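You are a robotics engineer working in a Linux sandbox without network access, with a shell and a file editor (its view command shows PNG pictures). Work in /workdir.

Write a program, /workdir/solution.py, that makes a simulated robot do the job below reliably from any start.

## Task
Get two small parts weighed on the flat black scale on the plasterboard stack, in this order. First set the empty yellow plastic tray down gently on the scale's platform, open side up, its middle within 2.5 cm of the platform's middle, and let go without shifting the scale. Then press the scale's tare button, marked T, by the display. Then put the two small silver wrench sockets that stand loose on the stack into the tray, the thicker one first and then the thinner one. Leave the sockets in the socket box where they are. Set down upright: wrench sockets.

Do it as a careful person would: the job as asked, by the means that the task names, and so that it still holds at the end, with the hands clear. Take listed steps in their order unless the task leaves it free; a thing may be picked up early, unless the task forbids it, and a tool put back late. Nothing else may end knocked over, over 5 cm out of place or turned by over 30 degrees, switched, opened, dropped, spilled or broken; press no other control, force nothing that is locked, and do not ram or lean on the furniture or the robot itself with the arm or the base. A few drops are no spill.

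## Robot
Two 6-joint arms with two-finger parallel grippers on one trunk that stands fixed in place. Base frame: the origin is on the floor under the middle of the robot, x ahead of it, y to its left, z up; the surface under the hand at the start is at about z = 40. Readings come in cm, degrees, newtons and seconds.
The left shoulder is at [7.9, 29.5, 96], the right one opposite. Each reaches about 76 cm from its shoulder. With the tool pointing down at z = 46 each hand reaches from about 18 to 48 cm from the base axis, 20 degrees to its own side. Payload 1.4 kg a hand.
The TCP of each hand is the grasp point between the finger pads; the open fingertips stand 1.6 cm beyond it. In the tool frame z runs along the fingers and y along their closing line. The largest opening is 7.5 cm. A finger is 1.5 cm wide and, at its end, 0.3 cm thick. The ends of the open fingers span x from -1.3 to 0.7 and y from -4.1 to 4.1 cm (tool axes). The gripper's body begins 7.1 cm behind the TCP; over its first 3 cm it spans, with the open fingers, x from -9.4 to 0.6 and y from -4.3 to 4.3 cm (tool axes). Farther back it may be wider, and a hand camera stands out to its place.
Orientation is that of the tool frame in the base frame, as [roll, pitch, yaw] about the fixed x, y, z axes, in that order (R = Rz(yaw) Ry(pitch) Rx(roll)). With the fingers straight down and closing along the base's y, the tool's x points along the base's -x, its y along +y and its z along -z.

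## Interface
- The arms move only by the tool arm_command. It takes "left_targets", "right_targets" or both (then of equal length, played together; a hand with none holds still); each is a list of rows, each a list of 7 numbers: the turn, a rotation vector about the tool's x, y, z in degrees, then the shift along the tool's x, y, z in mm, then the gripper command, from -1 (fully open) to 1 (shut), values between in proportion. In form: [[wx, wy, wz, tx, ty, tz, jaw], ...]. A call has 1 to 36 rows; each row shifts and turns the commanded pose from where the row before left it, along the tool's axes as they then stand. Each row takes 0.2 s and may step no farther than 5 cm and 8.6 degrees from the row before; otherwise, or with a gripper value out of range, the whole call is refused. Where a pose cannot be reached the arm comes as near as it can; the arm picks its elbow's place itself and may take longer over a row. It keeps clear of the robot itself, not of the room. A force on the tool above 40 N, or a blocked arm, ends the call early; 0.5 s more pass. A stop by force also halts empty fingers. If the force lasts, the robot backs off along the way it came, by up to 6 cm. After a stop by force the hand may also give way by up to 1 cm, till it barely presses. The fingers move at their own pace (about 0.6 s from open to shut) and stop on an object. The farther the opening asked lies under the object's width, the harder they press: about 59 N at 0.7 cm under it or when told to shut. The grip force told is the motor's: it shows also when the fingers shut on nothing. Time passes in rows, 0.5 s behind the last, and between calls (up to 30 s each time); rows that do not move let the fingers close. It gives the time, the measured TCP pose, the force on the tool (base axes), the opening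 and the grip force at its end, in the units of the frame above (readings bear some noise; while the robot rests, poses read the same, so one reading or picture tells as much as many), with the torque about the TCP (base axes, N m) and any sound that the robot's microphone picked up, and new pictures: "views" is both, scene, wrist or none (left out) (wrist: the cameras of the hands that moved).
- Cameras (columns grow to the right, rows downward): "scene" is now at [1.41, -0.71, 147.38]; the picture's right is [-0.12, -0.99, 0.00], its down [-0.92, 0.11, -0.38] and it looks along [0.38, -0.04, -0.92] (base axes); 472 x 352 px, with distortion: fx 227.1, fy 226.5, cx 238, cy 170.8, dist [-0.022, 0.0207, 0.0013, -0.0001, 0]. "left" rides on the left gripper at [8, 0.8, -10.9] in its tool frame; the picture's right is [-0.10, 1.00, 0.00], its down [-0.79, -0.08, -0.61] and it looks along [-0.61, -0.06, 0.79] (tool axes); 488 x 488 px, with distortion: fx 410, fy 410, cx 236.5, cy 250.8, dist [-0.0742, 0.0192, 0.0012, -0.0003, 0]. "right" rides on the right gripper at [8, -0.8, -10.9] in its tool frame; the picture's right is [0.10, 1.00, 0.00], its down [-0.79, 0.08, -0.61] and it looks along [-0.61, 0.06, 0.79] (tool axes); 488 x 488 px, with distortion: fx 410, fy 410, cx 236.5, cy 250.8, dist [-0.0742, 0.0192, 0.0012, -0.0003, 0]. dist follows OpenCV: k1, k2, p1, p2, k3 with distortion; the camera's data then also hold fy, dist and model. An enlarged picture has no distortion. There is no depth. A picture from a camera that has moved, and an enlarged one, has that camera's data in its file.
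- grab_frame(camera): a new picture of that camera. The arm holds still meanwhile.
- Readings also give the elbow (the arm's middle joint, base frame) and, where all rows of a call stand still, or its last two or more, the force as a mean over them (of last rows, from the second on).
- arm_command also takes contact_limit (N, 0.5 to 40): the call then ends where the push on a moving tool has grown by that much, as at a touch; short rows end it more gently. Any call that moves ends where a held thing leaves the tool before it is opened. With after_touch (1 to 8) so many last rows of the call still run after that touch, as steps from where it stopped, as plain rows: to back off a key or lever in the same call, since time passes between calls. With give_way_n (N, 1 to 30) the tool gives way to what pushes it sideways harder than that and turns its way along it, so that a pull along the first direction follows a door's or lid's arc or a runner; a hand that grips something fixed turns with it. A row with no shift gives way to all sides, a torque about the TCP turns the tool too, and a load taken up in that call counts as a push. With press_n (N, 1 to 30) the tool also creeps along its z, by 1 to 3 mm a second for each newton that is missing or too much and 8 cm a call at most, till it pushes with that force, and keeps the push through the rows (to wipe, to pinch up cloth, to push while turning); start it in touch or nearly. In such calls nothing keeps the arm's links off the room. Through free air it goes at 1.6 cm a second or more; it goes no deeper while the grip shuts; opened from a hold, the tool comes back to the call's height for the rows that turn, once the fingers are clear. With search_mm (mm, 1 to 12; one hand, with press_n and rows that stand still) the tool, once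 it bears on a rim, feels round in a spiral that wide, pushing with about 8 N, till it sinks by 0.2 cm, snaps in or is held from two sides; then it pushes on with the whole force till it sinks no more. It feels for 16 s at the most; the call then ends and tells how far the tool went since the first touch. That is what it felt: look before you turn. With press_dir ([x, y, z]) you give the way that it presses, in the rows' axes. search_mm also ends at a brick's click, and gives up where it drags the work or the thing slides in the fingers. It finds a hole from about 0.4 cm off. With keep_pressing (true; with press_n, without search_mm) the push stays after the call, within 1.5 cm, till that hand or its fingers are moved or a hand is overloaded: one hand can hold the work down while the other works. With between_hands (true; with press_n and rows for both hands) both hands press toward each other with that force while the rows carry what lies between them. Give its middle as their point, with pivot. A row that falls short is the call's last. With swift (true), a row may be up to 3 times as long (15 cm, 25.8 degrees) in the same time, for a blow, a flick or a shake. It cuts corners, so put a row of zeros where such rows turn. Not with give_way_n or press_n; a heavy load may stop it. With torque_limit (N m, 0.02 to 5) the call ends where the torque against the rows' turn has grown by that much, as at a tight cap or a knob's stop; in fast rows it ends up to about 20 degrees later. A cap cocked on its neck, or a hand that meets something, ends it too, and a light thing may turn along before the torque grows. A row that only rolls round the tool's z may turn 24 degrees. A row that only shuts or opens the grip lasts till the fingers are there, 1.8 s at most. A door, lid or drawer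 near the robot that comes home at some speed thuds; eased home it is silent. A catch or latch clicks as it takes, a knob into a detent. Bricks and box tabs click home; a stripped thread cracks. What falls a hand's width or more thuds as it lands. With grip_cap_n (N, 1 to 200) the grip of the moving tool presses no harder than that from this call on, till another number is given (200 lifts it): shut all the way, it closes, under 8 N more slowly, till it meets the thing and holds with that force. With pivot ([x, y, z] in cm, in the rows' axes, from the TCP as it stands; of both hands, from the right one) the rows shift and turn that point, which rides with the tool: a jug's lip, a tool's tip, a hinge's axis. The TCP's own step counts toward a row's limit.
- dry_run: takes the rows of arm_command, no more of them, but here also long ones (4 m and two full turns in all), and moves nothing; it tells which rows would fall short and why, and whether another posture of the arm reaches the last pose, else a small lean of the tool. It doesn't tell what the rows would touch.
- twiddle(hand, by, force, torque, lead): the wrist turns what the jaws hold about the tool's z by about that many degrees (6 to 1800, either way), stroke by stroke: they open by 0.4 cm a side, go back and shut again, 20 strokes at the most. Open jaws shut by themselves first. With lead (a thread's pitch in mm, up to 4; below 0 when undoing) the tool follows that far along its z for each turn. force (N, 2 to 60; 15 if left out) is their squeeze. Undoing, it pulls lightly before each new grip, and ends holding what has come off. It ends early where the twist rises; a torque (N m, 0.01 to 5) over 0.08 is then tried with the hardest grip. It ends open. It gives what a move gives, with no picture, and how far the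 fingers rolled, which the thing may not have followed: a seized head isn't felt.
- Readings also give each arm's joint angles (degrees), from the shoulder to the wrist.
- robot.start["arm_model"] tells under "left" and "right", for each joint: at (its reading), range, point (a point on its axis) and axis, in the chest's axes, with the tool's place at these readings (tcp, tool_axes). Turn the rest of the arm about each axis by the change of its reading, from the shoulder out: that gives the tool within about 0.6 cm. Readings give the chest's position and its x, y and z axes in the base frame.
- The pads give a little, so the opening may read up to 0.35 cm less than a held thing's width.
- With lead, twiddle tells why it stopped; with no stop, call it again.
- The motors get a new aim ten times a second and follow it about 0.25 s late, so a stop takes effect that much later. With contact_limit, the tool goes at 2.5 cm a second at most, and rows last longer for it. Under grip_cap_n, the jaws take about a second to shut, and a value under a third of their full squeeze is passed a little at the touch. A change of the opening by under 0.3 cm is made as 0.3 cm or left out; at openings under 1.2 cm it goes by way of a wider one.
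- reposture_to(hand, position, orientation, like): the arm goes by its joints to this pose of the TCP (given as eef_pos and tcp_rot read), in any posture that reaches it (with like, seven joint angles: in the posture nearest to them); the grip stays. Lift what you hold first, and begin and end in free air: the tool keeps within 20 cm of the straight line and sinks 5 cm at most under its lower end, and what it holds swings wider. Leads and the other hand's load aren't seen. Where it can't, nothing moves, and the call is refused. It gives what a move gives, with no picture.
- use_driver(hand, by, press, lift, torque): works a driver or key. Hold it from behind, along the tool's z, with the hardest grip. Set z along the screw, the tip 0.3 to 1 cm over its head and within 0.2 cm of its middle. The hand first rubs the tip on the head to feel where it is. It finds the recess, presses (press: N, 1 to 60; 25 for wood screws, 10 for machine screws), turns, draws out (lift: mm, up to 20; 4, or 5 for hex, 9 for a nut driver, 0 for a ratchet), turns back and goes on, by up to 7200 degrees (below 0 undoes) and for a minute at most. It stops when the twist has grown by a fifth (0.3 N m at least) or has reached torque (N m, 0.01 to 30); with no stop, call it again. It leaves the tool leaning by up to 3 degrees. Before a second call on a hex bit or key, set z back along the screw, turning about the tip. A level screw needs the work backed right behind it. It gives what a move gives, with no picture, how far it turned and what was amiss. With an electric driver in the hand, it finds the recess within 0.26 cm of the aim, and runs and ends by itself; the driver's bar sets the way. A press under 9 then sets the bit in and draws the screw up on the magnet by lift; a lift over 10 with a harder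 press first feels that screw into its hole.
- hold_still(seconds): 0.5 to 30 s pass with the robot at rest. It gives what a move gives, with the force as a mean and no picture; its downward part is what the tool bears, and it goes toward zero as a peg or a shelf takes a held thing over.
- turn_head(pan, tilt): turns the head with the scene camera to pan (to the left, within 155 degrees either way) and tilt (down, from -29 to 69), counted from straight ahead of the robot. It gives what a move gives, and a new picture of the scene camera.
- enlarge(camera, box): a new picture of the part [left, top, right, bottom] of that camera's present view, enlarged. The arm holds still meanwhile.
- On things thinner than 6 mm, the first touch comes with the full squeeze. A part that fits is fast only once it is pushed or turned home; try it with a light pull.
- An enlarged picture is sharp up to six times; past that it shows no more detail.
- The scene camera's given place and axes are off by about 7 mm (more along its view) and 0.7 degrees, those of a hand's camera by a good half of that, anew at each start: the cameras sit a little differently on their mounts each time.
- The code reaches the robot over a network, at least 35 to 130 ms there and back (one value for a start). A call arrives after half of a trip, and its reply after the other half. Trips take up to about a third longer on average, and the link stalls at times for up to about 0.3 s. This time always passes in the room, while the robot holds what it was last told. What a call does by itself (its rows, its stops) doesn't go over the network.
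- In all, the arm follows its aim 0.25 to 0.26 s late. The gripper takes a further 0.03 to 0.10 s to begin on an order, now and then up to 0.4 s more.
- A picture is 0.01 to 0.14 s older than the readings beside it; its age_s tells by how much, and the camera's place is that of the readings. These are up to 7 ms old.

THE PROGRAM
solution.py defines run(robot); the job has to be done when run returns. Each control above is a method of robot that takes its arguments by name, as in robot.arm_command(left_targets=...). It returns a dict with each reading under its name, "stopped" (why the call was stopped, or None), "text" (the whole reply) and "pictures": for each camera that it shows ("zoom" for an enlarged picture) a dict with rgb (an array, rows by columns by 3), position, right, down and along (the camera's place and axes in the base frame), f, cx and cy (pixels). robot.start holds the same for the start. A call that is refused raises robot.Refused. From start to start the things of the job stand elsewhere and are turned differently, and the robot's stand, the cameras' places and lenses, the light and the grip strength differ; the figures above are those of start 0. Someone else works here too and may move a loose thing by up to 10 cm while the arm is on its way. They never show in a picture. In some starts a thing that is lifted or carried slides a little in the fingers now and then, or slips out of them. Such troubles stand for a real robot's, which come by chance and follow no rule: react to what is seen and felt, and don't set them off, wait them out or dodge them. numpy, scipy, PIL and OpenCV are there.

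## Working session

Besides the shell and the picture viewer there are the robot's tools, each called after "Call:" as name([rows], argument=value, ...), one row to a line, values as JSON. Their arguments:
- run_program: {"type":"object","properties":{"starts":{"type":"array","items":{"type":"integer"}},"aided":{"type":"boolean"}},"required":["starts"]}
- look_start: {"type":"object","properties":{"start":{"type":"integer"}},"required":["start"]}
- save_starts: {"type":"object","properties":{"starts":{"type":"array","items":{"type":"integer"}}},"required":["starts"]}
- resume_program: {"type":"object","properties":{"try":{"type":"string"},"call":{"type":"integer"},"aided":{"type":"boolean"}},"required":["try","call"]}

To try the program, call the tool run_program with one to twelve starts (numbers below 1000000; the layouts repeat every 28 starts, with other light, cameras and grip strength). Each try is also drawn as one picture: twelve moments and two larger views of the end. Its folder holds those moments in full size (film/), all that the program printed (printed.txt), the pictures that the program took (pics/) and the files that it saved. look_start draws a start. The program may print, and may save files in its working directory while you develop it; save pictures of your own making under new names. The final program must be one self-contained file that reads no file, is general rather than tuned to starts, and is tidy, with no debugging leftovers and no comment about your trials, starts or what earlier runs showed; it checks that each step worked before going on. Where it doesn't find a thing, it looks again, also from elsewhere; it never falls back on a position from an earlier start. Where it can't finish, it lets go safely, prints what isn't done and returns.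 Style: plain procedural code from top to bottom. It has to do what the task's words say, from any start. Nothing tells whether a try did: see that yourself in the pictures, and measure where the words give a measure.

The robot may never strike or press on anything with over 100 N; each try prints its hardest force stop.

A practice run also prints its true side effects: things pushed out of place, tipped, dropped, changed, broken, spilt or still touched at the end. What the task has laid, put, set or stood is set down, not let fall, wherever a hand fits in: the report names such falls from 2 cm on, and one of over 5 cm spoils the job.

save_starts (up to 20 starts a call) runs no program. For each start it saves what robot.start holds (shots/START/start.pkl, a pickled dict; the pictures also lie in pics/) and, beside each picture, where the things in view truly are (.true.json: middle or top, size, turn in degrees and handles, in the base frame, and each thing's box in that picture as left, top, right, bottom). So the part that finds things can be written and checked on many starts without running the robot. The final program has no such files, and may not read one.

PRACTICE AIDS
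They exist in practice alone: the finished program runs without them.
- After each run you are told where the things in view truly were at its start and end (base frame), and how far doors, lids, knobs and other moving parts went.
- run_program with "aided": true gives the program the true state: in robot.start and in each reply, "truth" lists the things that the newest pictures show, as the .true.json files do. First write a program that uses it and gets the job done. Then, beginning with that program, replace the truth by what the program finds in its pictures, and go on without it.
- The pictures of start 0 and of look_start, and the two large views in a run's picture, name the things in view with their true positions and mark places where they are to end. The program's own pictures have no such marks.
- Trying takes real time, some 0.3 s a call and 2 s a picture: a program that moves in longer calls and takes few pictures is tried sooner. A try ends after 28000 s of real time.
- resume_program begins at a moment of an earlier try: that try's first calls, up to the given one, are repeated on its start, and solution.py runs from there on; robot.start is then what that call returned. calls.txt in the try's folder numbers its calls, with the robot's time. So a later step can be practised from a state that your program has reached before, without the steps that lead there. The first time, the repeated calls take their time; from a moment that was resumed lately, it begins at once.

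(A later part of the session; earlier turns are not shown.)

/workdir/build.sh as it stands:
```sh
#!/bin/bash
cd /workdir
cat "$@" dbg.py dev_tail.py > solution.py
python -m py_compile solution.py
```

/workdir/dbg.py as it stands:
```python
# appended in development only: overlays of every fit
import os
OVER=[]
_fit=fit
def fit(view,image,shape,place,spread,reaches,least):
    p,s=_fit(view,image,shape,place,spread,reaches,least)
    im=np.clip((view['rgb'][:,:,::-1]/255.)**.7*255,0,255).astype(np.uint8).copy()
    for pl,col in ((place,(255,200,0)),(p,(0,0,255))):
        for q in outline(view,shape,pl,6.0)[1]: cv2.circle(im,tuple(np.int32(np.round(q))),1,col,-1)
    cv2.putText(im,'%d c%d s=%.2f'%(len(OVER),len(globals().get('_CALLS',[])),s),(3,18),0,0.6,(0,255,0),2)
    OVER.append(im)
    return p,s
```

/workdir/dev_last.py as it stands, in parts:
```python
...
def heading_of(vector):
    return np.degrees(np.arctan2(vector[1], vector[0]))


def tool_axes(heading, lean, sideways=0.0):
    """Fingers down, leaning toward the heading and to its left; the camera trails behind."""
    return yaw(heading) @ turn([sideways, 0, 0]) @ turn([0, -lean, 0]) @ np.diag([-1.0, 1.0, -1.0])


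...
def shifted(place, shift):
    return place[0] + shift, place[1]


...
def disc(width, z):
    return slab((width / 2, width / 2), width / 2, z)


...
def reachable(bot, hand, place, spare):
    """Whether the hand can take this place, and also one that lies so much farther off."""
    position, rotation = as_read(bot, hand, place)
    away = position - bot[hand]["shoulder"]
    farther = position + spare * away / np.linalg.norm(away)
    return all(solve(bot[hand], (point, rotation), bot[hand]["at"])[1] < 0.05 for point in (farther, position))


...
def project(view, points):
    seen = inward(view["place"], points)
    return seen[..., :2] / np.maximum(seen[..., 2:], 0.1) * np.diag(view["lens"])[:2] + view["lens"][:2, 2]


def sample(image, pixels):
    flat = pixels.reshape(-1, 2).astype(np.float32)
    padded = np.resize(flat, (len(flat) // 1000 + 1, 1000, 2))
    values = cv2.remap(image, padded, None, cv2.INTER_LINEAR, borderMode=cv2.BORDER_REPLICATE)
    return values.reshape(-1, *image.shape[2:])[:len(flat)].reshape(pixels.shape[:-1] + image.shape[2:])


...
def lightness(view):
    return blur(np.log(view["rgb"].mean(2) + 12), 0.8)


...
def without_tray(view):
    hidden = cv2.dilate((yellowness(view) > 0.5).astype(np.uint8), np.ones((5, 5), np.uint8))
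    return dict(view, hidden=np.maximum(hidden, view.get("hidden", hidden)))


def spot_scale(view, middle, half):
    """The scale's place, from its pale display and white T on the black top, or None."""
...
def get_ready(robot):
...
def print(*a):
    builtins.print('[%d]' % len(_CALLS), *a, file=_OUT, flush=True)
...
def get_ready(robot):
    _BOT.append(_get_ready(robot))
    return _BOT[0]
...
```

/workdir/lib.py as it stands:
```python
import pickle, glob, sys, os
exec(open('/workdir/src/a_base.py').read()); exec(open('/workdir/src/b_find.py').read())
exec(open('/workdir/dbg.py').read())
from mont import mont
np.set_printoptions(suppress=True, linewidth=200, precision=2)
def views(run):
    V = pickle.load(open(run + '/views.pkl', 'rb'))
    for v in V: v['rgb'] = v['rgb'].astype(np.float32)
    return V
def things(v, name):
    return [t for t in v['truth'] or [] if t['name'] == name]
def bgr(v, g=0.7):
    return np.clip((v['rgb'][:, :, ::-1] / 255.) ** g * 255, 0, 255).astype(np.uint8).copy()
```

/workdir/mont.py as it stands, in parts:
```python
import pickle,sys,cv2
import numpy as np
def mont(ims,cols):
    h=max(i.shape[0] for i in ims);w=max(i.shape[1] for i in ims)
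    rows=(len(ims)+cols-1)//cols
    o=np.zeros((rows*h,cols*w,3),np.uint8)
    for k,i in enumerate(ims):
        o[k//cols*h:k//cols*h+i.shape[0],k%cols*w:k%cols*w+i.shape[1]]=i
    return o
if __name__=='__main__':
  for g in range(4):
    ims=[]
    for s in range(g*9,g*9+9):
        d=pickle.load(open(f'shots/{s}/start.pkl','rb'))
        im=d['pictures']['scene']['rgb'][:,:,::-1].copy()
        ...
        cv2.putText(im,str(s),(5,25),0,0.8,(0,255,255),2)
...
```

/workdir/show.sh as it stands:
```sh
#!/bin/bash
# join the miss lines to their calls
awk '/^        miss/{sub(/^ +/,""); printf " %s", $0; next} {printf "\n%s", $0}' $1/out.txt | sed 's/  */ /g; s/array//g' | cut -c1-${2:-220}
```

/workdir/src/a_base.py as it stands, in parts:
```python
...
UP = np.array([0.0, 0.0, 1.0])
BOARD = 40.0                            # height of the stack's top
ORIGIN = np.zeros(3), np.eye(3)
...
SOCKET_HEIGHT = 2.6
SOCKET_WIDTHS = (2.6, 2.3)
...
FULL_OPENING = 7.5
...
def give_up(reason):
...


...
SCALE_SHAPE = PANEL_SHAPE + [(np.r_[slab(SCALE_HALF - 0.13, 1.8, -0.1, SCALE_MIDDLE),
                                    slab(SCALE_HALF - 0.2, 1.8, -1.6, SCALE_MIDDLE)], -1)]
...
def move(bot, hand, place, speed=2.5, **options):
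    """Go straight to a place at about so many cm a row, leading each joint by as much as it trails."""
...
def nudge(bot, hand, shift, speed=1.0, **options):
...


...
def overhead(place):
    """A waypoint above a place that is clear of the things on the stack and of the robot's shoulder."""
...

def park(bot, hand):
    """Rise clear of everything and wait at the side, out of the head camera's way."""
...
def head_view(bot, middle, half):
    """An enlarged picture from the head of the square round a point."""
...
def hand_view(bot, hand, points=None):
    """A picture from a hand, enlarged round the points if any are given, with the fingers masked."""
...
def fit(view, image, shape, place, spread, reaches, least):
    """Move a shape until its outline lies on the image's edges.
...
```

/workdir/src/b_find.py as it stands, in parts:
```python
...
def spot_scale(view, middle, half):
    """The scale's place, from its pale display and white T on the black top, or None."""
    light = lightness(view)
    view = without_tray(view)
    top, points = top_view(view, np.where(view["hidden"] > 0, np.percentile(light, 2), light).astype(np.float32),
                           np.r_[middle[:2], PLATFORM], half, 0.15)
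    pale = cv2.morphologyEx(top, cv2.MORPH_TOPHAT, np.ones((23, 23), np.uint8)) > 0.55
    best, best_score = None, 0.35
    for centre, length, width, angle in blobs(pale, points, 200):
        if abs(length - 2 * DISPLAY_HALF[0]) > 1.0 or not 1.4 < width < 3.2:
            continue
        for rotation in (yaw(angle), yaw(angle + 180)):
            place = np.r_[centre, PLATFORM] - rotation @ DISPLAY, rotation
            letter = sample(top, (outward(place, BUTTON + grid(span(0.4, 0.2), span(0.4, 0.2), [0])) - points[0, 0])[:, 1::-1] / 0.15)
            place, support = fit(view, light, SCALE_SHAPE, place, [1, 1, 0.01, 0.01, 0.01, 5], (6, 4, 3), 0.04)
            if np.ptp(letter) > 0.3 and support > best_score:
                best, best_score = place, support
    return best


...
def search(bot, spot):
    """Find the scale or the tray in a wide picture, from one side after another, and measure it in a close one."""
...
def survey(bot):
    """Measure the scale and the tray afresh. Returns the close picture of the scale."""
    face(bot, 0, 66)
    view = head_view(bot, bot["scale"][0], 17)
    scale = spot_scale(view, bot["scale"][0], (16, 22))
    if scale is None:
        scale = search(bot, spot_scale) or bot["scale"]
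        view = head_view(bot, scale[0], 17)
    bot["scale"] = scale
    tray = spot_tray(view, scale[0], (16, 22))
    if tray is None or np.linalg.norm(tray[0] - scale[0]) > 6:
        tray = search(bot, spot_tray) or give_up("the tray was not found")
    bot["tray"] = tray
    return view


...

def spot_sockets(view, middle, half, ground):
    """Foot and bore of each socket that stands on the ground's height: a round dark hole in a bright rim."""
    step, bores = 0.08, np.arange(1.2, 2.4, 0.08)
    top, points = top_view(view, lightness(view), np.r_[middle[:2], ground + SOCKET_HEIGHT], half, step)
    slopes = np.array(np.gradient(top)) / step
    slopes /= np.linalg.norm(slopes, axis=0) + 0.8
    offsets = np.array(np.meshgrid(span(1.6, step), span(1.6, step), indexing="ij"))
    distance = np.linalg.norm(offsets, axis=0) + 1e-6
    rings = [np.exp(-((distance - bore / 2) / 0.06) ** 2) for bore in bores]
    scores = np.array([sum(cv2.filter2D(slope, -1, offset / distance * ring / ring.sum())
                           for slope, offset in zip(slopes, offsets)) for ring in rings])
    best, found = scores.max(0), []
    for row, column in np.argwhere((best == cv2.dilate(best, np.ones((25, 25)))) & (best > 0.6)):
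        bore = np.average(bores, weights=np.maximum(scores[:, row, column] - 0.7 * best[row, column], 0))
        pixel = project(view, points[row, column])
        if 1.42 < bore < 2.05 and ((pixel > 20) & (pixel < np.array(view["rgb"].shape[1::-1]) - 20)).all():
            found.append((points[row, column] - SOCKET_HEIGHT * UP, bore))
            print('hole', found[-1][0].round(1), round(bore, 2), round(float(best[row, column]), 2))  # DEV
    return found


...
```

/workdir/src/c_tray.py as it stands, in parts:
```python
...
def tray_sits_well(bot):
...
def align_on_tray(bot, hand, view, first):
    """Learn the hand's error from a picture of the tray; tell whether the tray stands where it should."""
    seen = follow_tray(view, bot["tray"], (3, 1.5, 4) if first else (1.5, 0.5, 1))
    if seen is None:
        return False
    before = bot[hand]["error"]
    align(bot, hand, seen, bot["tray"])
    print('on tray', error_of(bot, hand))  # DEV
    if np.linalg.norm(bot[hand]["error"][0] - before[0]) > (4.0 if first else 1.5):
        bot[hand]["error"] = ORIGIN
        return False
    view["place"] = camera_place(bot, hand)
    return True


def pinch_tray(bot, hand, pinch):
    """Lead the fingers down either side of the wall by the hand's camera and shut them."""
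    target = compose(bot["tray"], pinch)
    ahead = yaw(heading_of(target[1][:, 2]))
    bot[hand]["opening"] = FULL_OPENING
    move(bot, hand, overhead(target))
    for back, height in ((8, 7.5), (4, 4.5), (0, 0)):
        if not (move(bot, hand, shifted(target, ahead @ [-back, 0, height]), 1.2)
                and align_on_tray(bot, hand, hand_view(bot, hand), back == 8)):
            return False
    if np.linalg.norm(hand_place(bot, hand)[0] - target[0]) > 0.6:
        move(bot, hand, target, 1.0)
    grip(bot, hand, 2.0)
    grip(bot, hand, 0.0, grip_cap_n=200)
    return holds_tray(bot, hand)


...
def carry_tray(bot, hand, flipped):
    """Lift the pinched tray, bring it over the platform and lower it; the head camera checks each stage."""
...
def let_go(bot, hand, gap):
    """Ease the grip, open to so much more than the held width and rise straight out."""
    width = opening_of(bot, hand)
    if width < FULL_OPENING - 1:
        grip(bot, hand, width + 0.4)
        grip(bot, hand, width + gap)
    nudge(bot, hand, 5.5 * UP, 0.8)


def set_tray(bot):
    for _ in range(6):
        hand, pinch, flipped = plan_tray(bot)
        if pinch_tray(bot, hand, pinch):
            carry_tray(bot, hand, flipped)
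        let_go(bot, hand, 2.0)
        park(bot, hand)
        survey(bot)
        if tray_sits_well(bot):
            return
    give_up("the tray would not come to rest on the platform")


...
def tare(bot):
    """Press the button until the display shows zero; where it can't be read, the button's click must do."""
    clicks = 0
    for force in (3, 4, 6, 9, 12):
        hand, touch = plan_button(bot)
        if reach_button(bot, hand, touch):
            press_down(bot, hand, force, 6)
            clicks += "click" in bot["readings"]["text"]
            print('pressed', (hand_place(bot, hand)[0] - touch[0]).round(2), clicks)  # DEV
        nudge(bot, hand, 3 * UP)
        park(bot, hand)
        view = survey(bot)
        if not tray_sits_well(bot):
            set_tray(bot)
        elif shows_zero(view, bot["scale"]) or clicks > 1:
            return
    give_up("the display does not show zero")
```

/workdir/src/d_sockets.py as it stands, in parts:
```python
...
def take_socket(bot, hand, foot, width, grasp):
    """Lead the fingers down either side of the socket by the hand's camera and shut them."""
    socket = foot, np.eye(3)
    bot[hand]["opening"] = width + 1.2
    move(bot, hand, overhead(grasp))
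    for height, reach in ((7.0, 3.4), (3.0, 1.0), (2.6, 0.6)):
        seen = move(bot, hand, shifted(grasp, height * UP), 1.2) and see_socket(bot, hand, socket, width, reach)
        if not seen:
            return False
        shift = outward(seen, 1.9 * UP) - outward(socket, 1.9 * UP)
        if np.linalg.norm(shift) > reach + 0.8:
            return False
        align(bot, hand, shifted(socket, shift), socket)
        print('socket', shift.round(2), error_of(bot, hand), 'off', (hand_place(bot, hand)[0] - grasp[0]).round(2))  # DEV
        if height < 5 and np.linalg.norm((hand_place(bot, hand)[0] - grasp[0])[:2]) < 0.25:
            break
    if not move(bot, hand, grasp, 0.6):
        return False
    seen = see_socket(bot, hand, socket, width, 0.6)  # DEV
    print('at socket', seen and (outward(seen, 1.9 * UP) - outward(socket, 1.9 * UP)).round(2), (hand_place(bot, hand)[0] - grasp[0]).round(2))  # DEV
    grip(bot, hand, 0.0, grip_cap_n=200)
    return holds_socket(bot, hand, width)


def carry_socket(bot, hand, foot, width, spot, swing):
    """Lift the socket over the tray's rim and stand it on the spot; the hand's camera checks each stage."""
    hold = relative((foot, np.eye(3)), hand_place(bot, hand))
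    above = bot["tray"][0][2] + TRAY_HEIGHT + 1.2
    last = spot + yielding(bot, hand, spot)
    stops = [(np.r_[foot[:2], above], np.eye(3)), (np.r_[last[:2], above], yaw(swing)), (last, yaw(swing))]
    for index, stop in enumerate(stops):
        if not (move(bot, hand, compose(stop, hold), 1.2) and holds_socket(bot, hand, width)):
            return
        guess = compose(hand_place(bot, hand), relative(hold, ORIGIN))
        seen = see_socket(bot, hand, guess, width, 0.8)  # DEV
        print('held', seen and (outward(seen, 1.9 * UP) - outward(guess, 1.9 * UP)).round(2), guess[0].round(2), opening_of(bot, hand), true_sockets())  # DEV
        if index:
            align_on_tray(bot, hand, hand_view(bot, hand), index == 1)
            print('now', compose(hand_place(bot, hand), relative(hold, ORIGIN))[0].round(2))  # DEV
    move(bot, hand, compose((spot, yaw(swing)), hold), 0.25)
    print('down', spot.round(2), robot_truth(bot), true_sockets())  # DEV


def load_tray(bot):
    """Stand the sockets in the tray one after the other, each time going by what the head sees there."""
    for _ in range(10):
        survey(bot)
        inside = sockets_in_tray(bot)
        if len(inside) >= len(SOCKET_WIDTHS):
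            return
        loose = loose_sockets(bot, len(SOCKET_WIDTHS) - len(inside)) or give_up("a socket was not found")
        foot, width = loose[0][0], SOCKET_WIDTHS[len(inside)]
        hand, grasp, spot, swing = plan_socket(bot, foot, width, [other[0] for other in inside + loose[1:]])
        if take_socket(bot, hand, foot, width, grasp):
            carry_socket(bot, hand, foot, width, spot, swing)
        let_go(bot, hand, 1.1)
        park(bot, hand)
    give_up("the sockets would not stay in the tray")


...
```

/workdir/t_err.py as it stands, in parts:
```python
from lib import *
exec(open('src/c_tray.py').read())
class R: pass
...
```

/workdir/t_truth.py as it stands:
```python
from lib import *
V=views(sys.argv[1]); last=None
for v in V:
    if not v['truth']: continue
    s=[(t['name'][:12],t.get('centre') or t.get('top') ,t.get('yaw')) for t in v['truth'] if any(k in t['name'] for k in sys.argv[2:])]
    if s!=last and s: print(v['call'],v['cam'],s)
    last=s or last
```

Call:
resume_program(try="016_start22", call=24, aided=true)

```text
start 22: the program ran to its end; ended at 29 s after 5 calls; force stops 0; side effects: tee tray is still touched; picture: runs/017_start22/film.png
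truly, at the start (base frame, cm): tees tray middle [48.7, -21.8, 42.2], turned -178.0 degrees; mixing scale pan top [49.0, 3.2, 41.8], turned -178.0 degrees; mixing scale tare button middle [43.3, 13.4, 41.9], slid to -0.0 (shut 0.0, open 0.2); wrench socket middle [47.0, 19.0, 41.3], turned -180.0 degrees; tees tray top [48.7, -21.8, 40.3], turned -178.0 degrees; wrench socket middle [32.4, 30.7, 41.3], turned 107.0 degrees; grey wire offcut middle [52.9, 37.7, 40.7]; twin and earth drum middle [44.2, 49.0, 45.5], turned -150.0 degrees; mixing scale middle [49.0, 5.0, 40.9], turned -178.0 degrees
truly, at the end (base frame, cm): tees tray middle [48.6, -11.0, 45.4], turned -178.0 degrees; mixing scale pan top [49.0, 3.4, 41.8], turned -179.0 degrees; mixing scale tare button middle [43.3, 13.7, 41.9], slid to -0.0 (shut 0.0, open 0.2); wrench socket middle [47.0, 19.0, 41.3], turned -180.0 degrees; tees tray top [48.7, -11.1, 43.5], turned -178.0 degrees; wrench socket middle [32.4, 30.7, 41.3], turned 107.0 degrees; mixing scale middle [49.0, 5.2, 40.9], turned -179.0 degrees; twin and earth drum middle [44.2, 49.0, 45.5], turned -150.0 degrees; battery pack middle [53.4, -57.9, 43.8], turned -176.0 degrees; grey wire offcut middle [52.9, 37.7, 40.7]; angle grinder middle [69.3, -56.3, 46.0], turned -176.0 degrees
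truly, parts that move: mixing scale tare button slides from 0 (shut) to 2 (open) mm: -0 at the start, -0 to -0 on the way, -0 at the end
24.7 [47.94, -30.18, 47.49] [-178.3, 21.3, 177.8] [([47.9, -20.8, 46.1], -178.0, 2, [43.4, 48.7]), ([49.0, 3.2, 41.8], -178.0, None, None)] []
25.7 [48.01, -27.35, 47.53] [-178.2, 21.3, 177.9] [([48.1, -18.1, 46.1], -178.0, 2, [43.4, 48.8]), ([49.0, 3.2, 41.8], -178.0, None, None)] []
26.6 [48.47, -24.24, 47.8] [-177.1, 21.8, 177.8] [([48.6, -15.4, 45.4], -178.0, 3, [42.7, 48.2]), ([49.0, 3.4, 41.8], -179.0, None, None)] []
27.6 [48.41, -20.87, 47.73] [-178.0, 22.1, 177.8] [([48.5, -12.1, 45.4], -178.0, 2, [42.6, 48.1]), ([49.0, 3.4, 41.8], -179.0, None, None)] []
28.6 [48.56, -19.7, 47.77] [-178.0, 22.2, 177.8] [([48.6, -11.0, 45.4], -178.0, 3, [42.6, 48.1]), ([49.0, 3.4, 41.8], -179.0, None, None)] []
```

```bash
cd /workdir && cp dev_last.py solution.py; for s in 15 25; do ./show.sh runs/016_start$s 170 | sed -n 6,22p; python t_truth.py runs/016_start$s "tees tray" | cut -c1-90; done
cat > t_reach.py <<'E'
from lib import *
for f in ('c_tray','d_sockets'): exec(open('/workdir/src/%s.py'%f).read())
class R: pass
def mkbot(s=0):
    r=R(); r.start=pickle.load(open('/workdir/shots/%d/start.pkl'%s,'rb')); return get_ready(r)
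if __name__=='__main__':
    bot=mkbot()
    for y in (-45,-38,-30,-22,-15,-8):
        row=[]
        for lean in (20,31,41,46,52):
            x=45.
            while reachable(bot,'right',(np.array([x+.25,y,43.5]),tool_axes(0,lean)),0): x+=.25
            row.append(x)
        print(y,row)
E
python t_reach.py
```

```text
[10] head offset -0.5013346192558179
[13] spare 2.0 right 0 4.0 26
 .14 14.7 r 11 [50.4, -40.15, 57.07] F [-4.0, 1.4, 3.4] w 7.5 0.1 miss [ 0.01 -0.11 0.07] [-0.2 0.1 -0.1]
 .15 16.9 r 8 [44.79, -39.99, 50.91] F [1.1, 0.4, 0.3] w 7.5 0.1 miss [ 0.2 0.19 -0.09] [-0.1 -0.1 0. ]
[16] on tray ('err', [-0.97, 1.29, -0.49], [0.7, 0.4, -1.2])
 .17 18.8 r 5 [47.83, -41.46, 47.02] F [-5.0, 1.5, 6.9] w 7.5 0.0 miss [-0.11 -0.09 -0.09] [ 0.1 0.2 -0. ]
[18] on tray ('err', [-0.89, 1.23, -0.49], [0.5, 0.5, -1.3])
 .19 20.6 r 6 [55.74, -41.68, 45.63] F [-9.0, -0.1, 19.0] w 7.5 0.0 miss [ 3.64 -0.49 3.06] [-1. -5.5 0.3]
[20] on tray ('err', [3.66, 1.26, -2.7], [1.6, 0.6, 1.6])
 .21 22.8 r 7 [52.53, -41.13, 47.91] F [5.4, -2.0, -7.9] w 7.5 0.0 miss [-3.21 0.55 -3.22] [0.7 5.2 0.6]
 .22 24.5 r 5 [50.11, -40.93, 57.1] F [1.2, -0.4, -5.1] w 7.5 0.1 miss [-0.17 0.34 0.1 ] [ 0.2 0.4 -0.2]
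 .23 26.9 r 9 [30.07, -44.89, 72.14] F [4.0, 0.2, -2.9] w 7.5 0.0 miss [0.07 0.11 0.14] [ 0.4 -0.1 0.1]
[26] tray in scale [ 12.69 -29.1 -1.8 ] 3.3 ['TRUE', ([62.7, -30.7, 42.2], -175.0, [40.0, 44.5])]
[26] Traceback (most recent call last):
 File "solution.py", line 1031, in run
 _run(_Proxy(robot))
 ~~~~^^^^^^^^^^^^^^^
2 left [('tees tray', [55.7, -30.9, 42.2], -178.0), ('tees tray', [55.7, -30.9, 40.3], -17
20 right [('tees tray', [62.7, -30.7, 42.2], -175.0), ('tees tray', [62.7, -30.7, 40.3], -
[10] head offset 0.18031820153694494
[13] spare 2.0 right 0 4.0 26
 .14 16.2 r 11 [50.09, -39.58, 57.19] F [-4.2, 0.5, 4.8] w 7.5 0.1 miss [-0.04 0.06 0.19] [-0. -0. -0.3]
 .15 18.4 r 8 [44.07, -39.71, 50.81] F [0.5, 0.0, 2.6] w 7.5 0.1 miss [-0.25 0.08 -0.19] [-0.1 0.2 -0. ]
[16] on tray ('err', [-0.68, -1.28, -0.99], [1.8, -2.4, -2.8])
 .17 20.3 r 5 [48.08, -38.18, 46.69] F [-3.7, 0.6, 5.1] w 7.5 0.0 miss [-0.01 0.17 -0.19] [-0.2 -0.1 -0.5]
[18] on tray ('err', [-0.65, -1.44, -1.05], [2.4, -2.4, -2.4])
 .19 22.1 r 5 [55.65, -38.1, 45.12] F [-7.1, 0.4, 16.4] w 7.5 0.1 miss [ 3.43 -0.06 2.72] [-1.6 -4.5 0.6]
[20] on tray ('err', [3.83, -1.56, -3.11], [4.4, -2.4, 1.6])
 .21 24.4 r 7 [52.54, -37.74, 47.52] F [-1.9, 0.6, 0.8] w 7.5 0.0 miss [-3.11 0.36 -3.1 ] [1.1 4.4 0.4]
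 .22 26.1 r 5 [50.52, -37.64, 57.02] F [6.0, -1.1, -5.9] w 7.5 0.1 miss [-0.01 0.43 0.02] [ 0.2 -0.1 -0.3]
 .23 28.7 r 9 [29.88, -44.82, 72.31] F [-1.0, 0.8, -0.5] w 7.5 0.1 miss [-0.12 0.18 0.31] [0.3 0.5 0.2]
[26] tray in scale [ 11.98 -30.94 -1.8 ] 5.9 ['TRUE', ([61.9, -27.4, 42.2], -173.0, [40.0, 44.5])]
[26] Traceback (most recent call last):
 File "solution.py", line 1031, in run
 _run(_Proxy(robot))
 ~~~~^^^^^^^^^^^^^^^
2 left [('tees tray', [55.6, -28.2, 42.2], -178.0), ('tees tray', [55.6, -28.2, 40.3], -17
20 right [('tees tray', [61.9, -27.4, 42.2], -173.0), ('tees tray', [61.9, -27.4, 40.3], -
-45 [52.25, 55.5, 57.5, 57.75, 57.0]
-38 [54.0, 57.25, 59.25, 59.5, 59.0]
-30 [54.75, 58.0, 60.0, 60.25, 59.5]
-22 [54.0, 57.5, 59.25, 59.5, 59.0]
-15 [52.25, 55.5, 57.5, 57.75, 57.0]
-8 [49.0, 52.5, 54.25, 54.5, 54.0]
```

```bash
cd /workdir && cat > t_moved.py <<'E'
from lib import *
import re
for d in sorted(glob.glob('runs/0*_start*')):
    if not os.path.exists(d+'/views.pkl') or int(d[5:8])<int(sys.argv[1]): continue
    V=pickle.load(open(d+'/views.pkl','rb')); last={}
    t=open(d+'/out.txt').read(); L=t.split('\n')
    plan=re.findall(r'spare [^\n]*',t)[:1]
    for v in V:
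        for th in v['truth'] or []:
            if 'centre' not in th or th['name'] not in ('tees tray','wrench socket'): continue
            k=th['name']+str(th['size'][0]); c=np.array(th['centre'])
            if k in last and np.linalg.norm(c-last[k][0])>0.6 and th['foot_top_z'][0]<40.1 and last[k][2]<40.1:
                ms=[]
                for i,l in enumerate(L):
                    m=re.match(r'   \.(\d+) ',l)
                    if m and last[k][1]<int(m.group(1))<v['call'] and 'miss' in L[i+1]: ms.append(L[i+1].split('[')[1].strip('] '))
                print(d[5:],plan,k,last[k][1],v['call'],last[k][0],(c-last[k][0]).round(1),ms[-2:])
            last[k]=c,v['call'],th['foot_top_z'][0]
E
python t_moved.py 4
```

```text
011_start3 ['spare 2.0 right 0 0.0 20'] tees tray14.0 11 14 [ 46.9 -25.3  42.2] [ 1.6 -5.5  0. ] ['0.16 -0.4   0.11', '0.06  0.1  -0.09']
011_start3 ['spare 2.0 right 0 0.0 20'] tees tray14.0 14 16 [ 48.5 -30.8  42.2] [ 1.2 -4.   0. ] ['0.13  0.09 -0.02']
012_start1 ['spare 2.0 right 0 2.0 36'] tees tray14.0 12 15 [ 51.7 -17.8  42.2] [ 6.2 -0.6  0.1] ['0.05 -0.28  0.04', '0.18  0.12 -0.03']
012_start1 ['spare 2.0 right 0 2.0 36'] tees tray14.0 15 19 [ 57.9 -18.4  42.3] [ 1.  -0.1 -0.1] ['0.04  0.1  -0.03', '-0.12  0.32  0.1']
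013_start4 ['spare 2.0 right 0 0.0 20'] tees tray14.0 12 15 [ 49.9 -19.2  42.2] [-5.2 -1.1  0. ] ['0.02 0.14 0.01', '-0.01 -0.06  0.03']
014_start0 ['spare 2.0 right 0 0.0 26'] tees tray14.0 13 16 [ 51.5 -28.3  42.2] [-5.1  2.9  0.1] ['0.17 -0.25  0.13', '0.51 0.   0.04']
014_start0 ['spare 2.0 right 0 0.0 26'] tees tray14.0 16 20 [ 46.4 -25.4  42.3] [-3.1  1.7 -0.1] ['-0.11  0.06  0.', '0.02 0.01 0.04']
014_start13 ['spare 2.0 right 0 2.0 26'] tees tray14.0 16 18 [ 53.2 -30.   42.2] [-5.1  0.2  0. ] ['0.09  0.15 -0.02']
015_start7 ['spare 2.0 right 0 4.0 20'] tees tray14.0 24 26 [ 54.5 -23.9  42.2] [5.7 1.1 0. ] ['3.2  0.42 2.89']
015_start7 ['spare 2.0 right 0 4.0 20'] tees tray14.0 26 30 [ 60.2 -22.8  42.2] [-0.9 -0.6  0. ] ['-0.52  0.17 -0.24', '-0.15  0.11  0.06']
016_start15 ['spare 2.0 right 0 4.0 26'] tees tray14.0 18 20 [ 55.7 -30.9  42.2] [7.  0.2 0. ] ['3.64 -0.49  3.06']
016_start19 ['spare 2.0 right 0 0.0 20'] tees tray14.0 13 16 [ 51.  -28.7  42.2] [-4.9  3.9  0.1] ['0.25 -0.04  0.14', '0.15  0.06 -0.06']
016_start20 ['spare 2.0 right 0 4.0 31'] tees tray14.0 16 18 [ 58.2 -19.2  42.2] [-5.7  1.8  0. ] ['-0.09  0.21  0.02']
016_start25 ['spare 2.0 right 0 4.0 26'] tees tray14.0 18 20 [ 55.6 -28.2  42.2] [6.3 0.8 0. ] ['3.43 -0.06  2.72']
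```

```bash
cd /workdir && cat > t_track.py <<'E'
from lib import *
for d in sorted(glob.glob('runs/01[56]_start*')):
    V=views(d); out=[]
    sc=None
    for v in V:
        if v['cam']!='scene' or np.ndim(v['half']) or v['half']!=17: continue
        pan=things(v,'mixing scale pan')
        if not pan or np.linalg.norm(np.array(pan[0]['top'])-v['middle'])>2.5 or abs(v['middle'][2]-41.8)>0.05: continue
        if sc is None:
            sc=spot_scale(v,v['middle'],(16,22))
        r=[]
        for off in ([0,0,0],[0.5,-0.5,0],[4,3,0]):
            p,s=fit(without_tray(v),lightness(v),SCALE_SHAPE,shifted(sc,off),[1,1,0.01,0.01,0.01,3],(12,8,6,4,3),0.04)
            r.append('%.2f(%.1f,%.1f)'%(s,*(p[0]-sc[0])[:2]))
        out.append('/'.join(r))
    print(d[9:],out[:3])
E
python t_track.py
```

```text
start10 ['1.00(0.0,0.0)/1.00(0.0,-0.0)/0.10(3.9,3.5)', '1.00(-0.0,0.0)/1.00(-0.0,0.0)/0.14(3.9,3.5)', '1.00(-0.0,0.0)/1.00(-0.0,0.0)/0.13(3.8,3.5)']
start11 ['0.95(0.0,0.0)/0.97(0.0,-0.0)/0.13(4.2,2.4)', '0.99(-0.1,-0.0)/1.00(-0.1,-0.0)/0.14(3.9,3.5)', '0.99(-0.1,0.0)/1.00(-0.1,0.0)/0.14(4.0,3.5)']
start12 ['0.88(0.0,-0.0)/0.89(0.0,0.0)/0.08(4.0,3.5)', '1.00(-0.0,0.0)/1.00(-0.0,0.0)/0.10(4.0,3.5)', '1.00(-0.0,0.0)/1.00(-0.0,0.0)/0.10(4.0,3.5)']
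start14 ['1.00(-0.0,0.0)/1.00(0.0,-0.0)/0.09(3.9,3.3)', '1.00(-0.0,-0.0)/1.00(-0.0,-0.0)/0.15(3.4,3.4)', '1.00(-0.0,-0.0)/1.00(-0.0,-0.0)/0.14(3.5,3.4)']
start5 ['0.99(0.0,-0.0)/0.99(0.0,-0.0)/0.10(4.1,3.5)', '0.99(-0.0,0.0)/1.00(-0.0,0.0)/0.10(4.1,3.5)', '1.00(-0.0,0.0)/0.99(-0.0,0.0)/0.11(4.3,3.5)']
start7 ['0.99(-0.0,-0.0)/0.99(0.0,-0.0)/0.08(4.0,3.6)', '0.99(0.0,-0.0)/0.99(0.0,-0.0)/0.08(4.0,3.6)', '0.99(-0.1,0.0)/1.00(-0.1,-0.0)/0.10(4.0,3.6)']
start8 ['1.00(0.0,-0.0)/0.99(-0.0,-0.0)/0.10(4.2,3.3)', '1.00(-0.1,0.0)/1.00(-0.1,0.0)/0.14(3.7,3.6)', '1.00(-0.1,0.0)/1.00(-0.1,0.0)/0.15(3.4,3.6)']
start9 ['1.00(0.0,-0.0)/1.00(0.0,-0.0)/0.10(4.1,3.5)', '0.99(-0.0,0.0)/1.00(-0.0,0.0)/0.14(3.7,3.5)', '1.00(-0.0,0.0)/0.99(-0.0,0.0)/0.13(3.7,3.5)']
start15 ['1.00(-0.0,0.0)/1.00(0.0,-0.0)/0.07(3.1,2.9)', '1.00(0.0,0.0)/1.00(0.0,0.0)/0.09(4.0,2.8)']
start16 ['0.97(-0.0,-0.0)/0.97(0.0,-0.0)/0.09(4.0,3.5)', '1.00(-0.1,0.0)/1.00(-0.1,0.0)/0.10(4.0,3.5)', '0.99(-0.1,0.0)/0.99(-0.1,0.0)/0.10(4.1,3.5)']
start17 ['0.99(0.0,-0.0)/0.99(0.0,-0.0)/0.12(4.0,3.5)', '0.99(-0.1,0.0)/0.99(-0.1,0.0)/0.14(4.0,3.5)', '1.00(-0.1,0.0)/0.99(-0.1,0.0)/0.14(4.0,3.5)']
start19 ['0.99(-0.0,-0.0)/0.99(0.0,-0.0)/0.11(3.7,2.7)', '0.99(0.0,0.0)/0.99(0.0,0.0)/0.14(4.5,2.6)', '0.99(-0.1,-0.0)/0.99(-0.1,-0.0)/0.14(4.1,3.5)']
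start20 ['0.99(0.0,0.0)/1.00(0.0,-0.0)/0.06(3.7,2.9)', '0.99(0.0,0.0)/0.99(0.0,0.0)/0.09(4.1,3.3)', '1.00(-0.0,0.0)/1.00(-0.0,0.0)/0.12(4.1,3.5)']
start21 ['1.00(-0.0,0.0)/0.99(0.0,0.0)/0.08(4.0,3.6)', '0.99(-0.1,0.0)/0.99(-0.1,0.0)/0.11(3.6,3.5)', '0.99(-0.2,-0.1)/0.99(-0.2,-0.1)/0.11(4.0,3.4)']
start22 ['0.96(0.0,-0.0)/0.96(0.0,-0.0)/0.08(3.9,2.5)', '0.99(-0.1,0.4)/0.99(-0.1,0.4)/0.13(4.0,3.9)', '0.99(-0.1,0.4)/0.99(-0.1,0.4)/0.10(3.8,3.8)']
start23 ['0.97(-0.0,0.0)/0.97(-0.0,-0.0)/0.10(4.4,3.4)', '1.00(-0.0,0.0)/1.00(-0.0,0.0)/0.12(4.0,3.6)', '1.00(0.0,0.0)/1.00(0.0,0.0)/0.15(3.6,3.5)']
start24 ['0.98(-0.0,-0.0)/0.98(-0.0,0.0)/0.15(3.8,2.1)', '1.00(-0.0,-0.0)/1.00(-0.0,-0.0)/0.10(4.0,3.5)', '1.00(-0.1,-0.0)/1.00(-0.1,-0.0)/0.11(4.0,3.5)']
start25 ['0.87(0.0,-0.0)/0.87(0.0,-0.0)/0.18(4.2,2.3)', '0.88(0.0,-0.0)/0.89(0.0,-0.0)/0.20(4.1,2.5)']
```

```bash
cd /workdir && python - <<'E'
import sys; sys.path.insert(0,'/workdir')
from lib import *
import lib
V=views('runs/016_start21')
S=[]
_f=lib.fit
def fit2(*a):
    p,s=_f(*a); S.append((p[0].round(1).tolist(),round(heading_of(p[1][:,0])),round(s,2))); return p,s
lib.fit=fit2
for v in V:
    if v['cam']=='scene' and 8<=v['call']<=83:
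        S.clear(); h=v['half']
        r=lib.spot_scale(v,v['middle'],(16,22) if np.ndim(h)==0 else np.array([28,52]))
        print(v['call'],r and r[0].round(1),S)
E
```

```text
8 [48.   8.9 41.8] [([48.0, 8.9, 41.8], 2, 1.0), ([47.4, 29.7, 41.8], -178, 0.35)]
9 [48.   8.8 41.8] [([48.0, 8.8, 41.8], 2, 0.99), ([47.3, 29.6, 41.8], -178, 0.55)]
10 [48.   8.8 41.8] [([47.4, 29.6, 41.8], -178, 0.54), ([48.0, 8.8, 41.8], 2, 0.99)]
11 [48.   8.9 41.8] [([48.0, 8.9, 41.8], 2, 1.0), ([47.3, 29.7, 41.8], -178, 0.54)]
12 [48.1  9.  41.8] [([48.1, 9.0, 41.8], 2, 1.0), ([47.4, 29.8, 41.8], -178, 0.32)]
13 None []
24 None []
26 [ 45.5 -31.3  41.8] [([62.8, -20.1, 41.8], 124, 0.29), ([45.5, -31.3, 41.8], -59, 0.37)]
28 [47.9  8.9 41.8] [([47.4, 29.7, 41.8], -178, 0.58), ([47.9, 8.9, 41.8], 1, 0.87)]
30 [47.9  8.9 41.8] [([47.9, 8.9, 41.8], 2, 0.86), ([47.3, 29.7, 41.8], -178, 0.46)]
32 None []
40 None []
41 None []
43 None []
45 [46.9 50.5 41.8] [([47.6, 71.4, 41.8], 178, 0.34), ([46.9, 50.5, 41.8], -3, 0.5)]
46 None [([70.6, 59.8, 41.8], 63, 0.39), ([52.1, 69.3, 41.8], -118, 0.26)]
48 None []
49 None []
64 None []
65 None []
67 None [([75.9, -68.1, 41.8], 147, 0.45), ([64.9, -86.0, 41.8], -30, 0.31)]
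69 None []
71 None []
72 None []
74 None []
75 None []
77 [ 76.2 -68.3  41.8] [([76.2, -68.3, 41.8], 145, 0.5), ([64.7, -85.8, 41.8], -33, 0.35)]
78 None []
79 None []
81 None []
82 None []
83 None []
```

```bash
cd /workdir && cat > t_warm.py <<'E'
from lib import *
import lib
lib.print=lambda *a:None
src=open('src/b_find.py').read().replace("best > 0.6)","best > 0.5)").replace("1.42 < bore < 2.05","1.2 < bore < 2.4").replace("found.append((points[row, column] - SOCKET_HEIGHT * UP, bore))","found.append((points[row, column] - SOCKET_HEIGHT * UP, bore, best[row,column]))")
G=dict(vars(lib)); exec(src,G)
rows=[]
for d in sorted(glob.glob('runs/01[456]_start*')):
    seen=set()
    for v in views(d):
        if v['cam']!='scene' or np.ndim(v['half']) or v['half']!=12 or v['middle'][2]>41: continue
        key=(tuple(v['middle'].round()),tuple(v['place'][1][0].round(1)))
        if key in seen: continue
        seen.add(key)
        for foot,bore,score in G['spot_sockets'](v,v['middle'],(16,22),BOARD):
            tr=[t for t in things(v,'wrench socket') if np.linalg.norm(np.array(t['centre'][:2])-foot[:2])<3.5]
            c=np.median(sample(v['rgb'],project(v,foot+disc(4.0,SOCKET_HEIGHT))),axis=0)
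            inner=sample(lightness(v),project(v,foot+np.r_[disc(0.5,SOCKET_HEIGHT),disc(1.0,SOCKET_HEIGHT),disc(1.3,SOCKET_HEIGHT)]))
            m=np.median(v['rgb'].reshape(-1,3),axis=0)
            rows.append((bool(tr),d[9:],v['call'],foot[:2].round(1),round(bore,2),round(float(score),2),'warm %.3f'%((c[0]-c[2])/c.sum()),'bg %.3f'%((m[0]-m[2])/m.sum()),'lum %.2f'%(c.mean()/m.mean()),'var %.2f'%inner.std()))
T=[r for r in rows if r[0]]
print(len(T)); 
for k in (4,5): print(k,min(r[k] for r in T),max(r[k] for r in T))
for k in (6,7,8,9): x=sorted(float(r[k].split()[1]) for r in T); print(T[0][k].split()[0],x[:3],x[-3:])
for r in rows:
    if not r[0]: print(r[1:])
E
python t_warm.py
```

```text
9
4 1.53 1.89
5 0.64 0.79
warm [-0.027, -0.026, -0.022] [-0.006, 0.042, 0.05]
bg [-0.015, 0.0, 0.015] [0.051, 0.056, 0.065]
lum [0.22, 0.29, 0.88] [1.08, 1.14, 1.2]
var [0.14, 0.14, 0.17] [0.19, 0.2, 0.21]
('start21', 83, array([46.4, 19. ]), np.float64(1.25), 0.63, 'warm 0.264', 'bg 0.000', 'lum 0.52', 'var 0.40')
('start21', 83, array([48.3, 19.2]), np.float64(1.25), 0.72, 'warm 0.236', 'bg 0.000', 'lum 0.45', 'var 0.36')
('start21', 85, array([ 46.6, -63.3]), np.float64(1.34), 0.58, 'warm -0.023', 'bg -0.032', 'lum 0.27', 'var 0.22')
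('start21', 85, array([ 47.9, -60.4]), np.float64(1.34), 0.5, 'warm 0.005', 'bg -0.032', 'lum 0.30', 'var 0.47')
('start21', 85, array([ 49.1, -46.1]), np.float64(1.3), 0.55, 'warm -0.015', 'bg -0.032', 'lum 0.56', 'var 0.30')
('start21', 85, array([ 49.8, -60.5]), np.float64(1.23), 0.51, 'warm 0.009', 'bg -0.032', 'lum 0.36', 'var 0.64')
('start21', 85, array([ 50.8, -61.9]), np.float64(1.26), 0.51, 'warm 0.000', 'bg -0.032', 'lum 0.27', 'var 0.33')
('start21', 85, array([ 57.6, -58.7]), np.float64(1.3), 0.52, 'warm -0.075', 'bg -0.032', 'lum 0.62', 'var 0.29')
('start21', 85, array([ 58.7, -62.7]), np.float64(1.26), 0.58, 'warm -0.033', 'bg -0.032', 'lum 1.08', 'var 0.41')
('start21', 86, array([ 25.7, -35.4]), np.float64(1.26), 0.55, 'warm -0.055', 'bg -0.028', 'lum 0.38', 'var 0.36')
('start21', 86, array([ 44.6, -62.4]), np.float64(1.33), 0.55, 'warm -0.013', 'bg -0.028', 'lum 0.30', 'var 0.17')
('start21', 86, array([ 44.9, -63.9]), np.float64(1.32), 0.5, 'warm -0.010', 'bg -0.028', 'lum 0.24', 'var 0.19')
('start21', 86, array([ 46.6, -66.5]), np.float64(1.26), 0.57, 'warm -0.059', 'bg -0.028', 'lum 0.48', 'var 0.45')
('start21', 86, array([ 46.7, -63.3]), np.float64(1.33), 0.59, 'warm -0.011', 'bg -0.028', 'lum 0.30', 'var 0.26')
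('start21', 89, array([46.5, 19.1]), np.float64(1.23), 0.66, 'warm 0.293', 'bg 0.015', 'lum 0.60', 'var 0.40')
('start21', 89, array([48.3, 19.2]), np.float64(1.24), 0.73, 'warm 0.281', 'bg 0.015', 'lum 0.58', 'var 0.41')
('start21', 90, array([46.5, 19.1]), np.float64(1.24), 0.68, 'warm 0.288', 'bg 0.065', 'lum 0.74', 'var 0.39')
('start21', 91, array([46.2, 59. ]), np.float64(2.02), 0.64, 'warm 0.089', 'bg -0.015', 'lum 0.78', 'var 0.13')
('start21', 120, array([46.1, 62.8]), np.float64(1.26), 0.53, 'warm -0.024', 'bg 0.024', 'lum 0.38', 'var 0.25')
('start21', 120, array([46.2, 65.5]), np.float64(1.45), 0.55, 'warm -0.018', 'bg 0.024', 'lum 0.43', 'var 0.22')
('start21', 176, array([24.1, 58.8]), np.float64(1.28), 0.52, 'warm -0.010', 'bg 0.024', 'lum 0.94', 'var 0.24')
('start21', 177, array([45.8, 18.4]), np.float64(1.26), 0.72, 'warm 0.025', 'bg 0.051', 'lum 0.36', 'var 0.30')
('start21', 178, array([41.9, 62. ]), np.float64(1.23), 0.53, 'warm -0.010', 'bg -0.015', 'lum 0.29', 'var 0.20')
('start21', 178, array([45.3, 64.6]), np.float64(1.53), 0.57, 'warm 0.005', 'bg -0.015', 'lum 0.35', 'var 0.21')
('start21', 178, array([55.1, 59.8]), np.float64(1.26), 0.51, 'warm -0.030', 'bg -0.015', 'lum 0.50', 'var 0.29')
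('start21', 179, array([45.8, 18.4]), np.float64(1.26), 0.71, 'warm 0.030', 'bg 0.056', 'lum 0.28', 'var 0.32')
('start21', 179, array([47.5, 18.7]), np.float64(1.22), 0.56, 'warm 0.025', 'bg 0.056', 'lum 0.26', 'var 0.33')
('start21', 179, array([48.8, 18.7]), np.float64(1.22), 0.64, 'warm 0.017', 'bg 0.056', 'lum 0.23', 'var 0.30')
('start21', 182, array([ 25.6, -35.6]), np.float64(1.26), 0.55, 'warm -0.051', 'bg -0.027', 'lum 0.49', 'var 0.36')
('start21', 182, array([ 49.1, -46.8]), np.float64(1.4), 0.53, 'warm -0.007', 'bg -0.027', 'lum 0.82', 'var 0.23')
('start21', 183, array([ 49. , -46.7]), np.float64(1.31), 0.54, 'warm -0.001', 'bg -0.033', 'lum 0.57', 'var 0.31')
('start21', 183, array([ 49.9, -62.9]), np.float64(1.27), 0.53, 'warm 0.000', 'bg -0.033', 'lum 0.29', 'var 0.47')
('start21', 183, array([ 57.5, -59.5]), np.float64(1.26), 0.55, 'warm -0.062', 'bg -0.033', 'lum 0.62', 'var 0.31')
('start21', 186, array([46.6, 59.6]), np.float64(1.83), 0.64, 'warm 0.086', 'bg 0.028', 'lum 1.08', 'var 0.10')
('start21', 186, array([49.3, 61.4]), np.float64(1.3), 0.52, 'warm -0.082', 'bg 0.028', 'lum 0.35', 'var 0.29')
```

```bash
cd /workdir && python - <<'E'
import re
def sub(f,a,b):
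    s=open(f).read(); assert s.count(a)==1,(f,a,s.count(a)); open(f,'w').write(s.replace(a,b))
B,C,D,A='src/b_find.py','src/c_tray.py','src/d_sockets.py','src/a_base.py'
sub(B,"best, best_score = None, 0.35","best, best_score = None, 0.65")
sub(B,'''    scale = spot_scale(view, bot["scale"][0], (16, 22))
    if scale is None:
        scale = search(bot, spot_scale) or bot["scale"]
        view = head_view(bot, scale[0], 17)
''','''    scale, support = fit(without_tray(view), lightness(view), SCALE_SHAPE, bot["scale"],
                         [1, 1, 0.01, 0.01, 0.01, 3], (12, 8, 6, 4, 3), 0.04)
    if support < 0.55:
        scale = search(bot, spot_scale) or give_up("the scale was not found")
        view = head_view(bot, scale[0], 17)
''')
sub(B,'''        if 1.42 < bore < 2.05 and ((pixel > 20) & (pixel < np.array(view["rgb"].shape[1::-1]) - 20)).all():
''','''        if 1.42 < bore < 2.05 and ((pixel > 20) & (pixel < np.array(view["rgb"].shape[1::-1]) - 20)).all():
''')
sub(C,'''    if np.linalg.norm(bot[hand]["error"][0] - before[0]) > (4.0 if first else 1.5):
        bot[hand]["error"] = ORIGIN
''','''    if np.linalg.norm(bot[hand]["error"][0] - before[0]) > (4.0 if first else 1.5):
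        bot[hand]["error"] = before
''')
sub(C,'''    bot[hand]["opening"] = FULL_OPENING
    move(bot, hand, overhead(target))
    for back, height in ((8, 7.5), (4, 4.5), (0, 0)):
        if not (move(bot, hand, shifted(target, ahead @ [-back, 0, height]), 1.2)
                and align_on_tray(bot, hand, hand_view(bot, hand), back == 8)):
''','''    room = 3.0 - 0.75 * np.abs(pinch[0][:2]).min()
    bot[hand]["opening"] = FULL_OPENING
    move(bot, hand, overhead(target))
    for back, height in ((room + 5, 7.5), (room, 4.0), (0, 0)):
        if not (move(bot, hand, shifted(target, ahead @ [-back, 0, height]), 1.2)
                and align_on_tray(bot, hand, hand_view(bot, hand), height > 5)):
''')
sub(C,'''    nudge(bot, hand, 5.5 * UP, 0.8)

''','''    nudge(bot, hand, 5.5 * UP, 0.8)
    park(bot, hand)

''')
sub(C,'''        if pinch_tray(bot, hand, pinch):
            carry_tray(bot, hand, flipped)
        let_go(bot, hand, 2.0)
        park(bot, hand)
        survey(bot)
        if tray_sits_well(bot):
            return
''','''        if pinch_tray(bot, hand, pinch):
            carry_tray(bot, hand, flipped)
        let_go(bot, hand, 2.0)
        survey(bot)
        if tray_sits_well(bot):
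            return
        bot[hand]["error"] = ORIGIN
''')
sub(C,'''            return
    give_up("the display''','''            return
        bot[hand]["error"] = ORIGIN
    give_up("the display''')
sub(D,"for height, reach in ((7.0, 3.4), (3.0, 1.0), (2.6, 0.6)):","for height, reach in ((12.0, 4.0), (6.0, 1.4), (3.0, 1.0), (2.6, 0.6)):")
sub(D,'''        let_go(bot, hand, 1.1)
        park(bot, hand)
''','''        else:
            lost = hand
        let_go(bot, hand, 1.1)
        if lost:
            bot[hand]["error"] = ORIGIN
''')
sub(D,'''        foot, width = loose[0][0], SOCKET_WIDTHS[len(inside)]
''','''        foot, width, lost = loose[0][0], SOCKET_WIDTHS[len(inside)], None
''')
sub(D,"TRAY_HEIGHT + 1.2","TRAY_HEIGHT + 1.8")
E
./build.sh src/a_base.py src/b_find.py src/c_tray.py src/d_sockets.py
```

```text
(no output)
```

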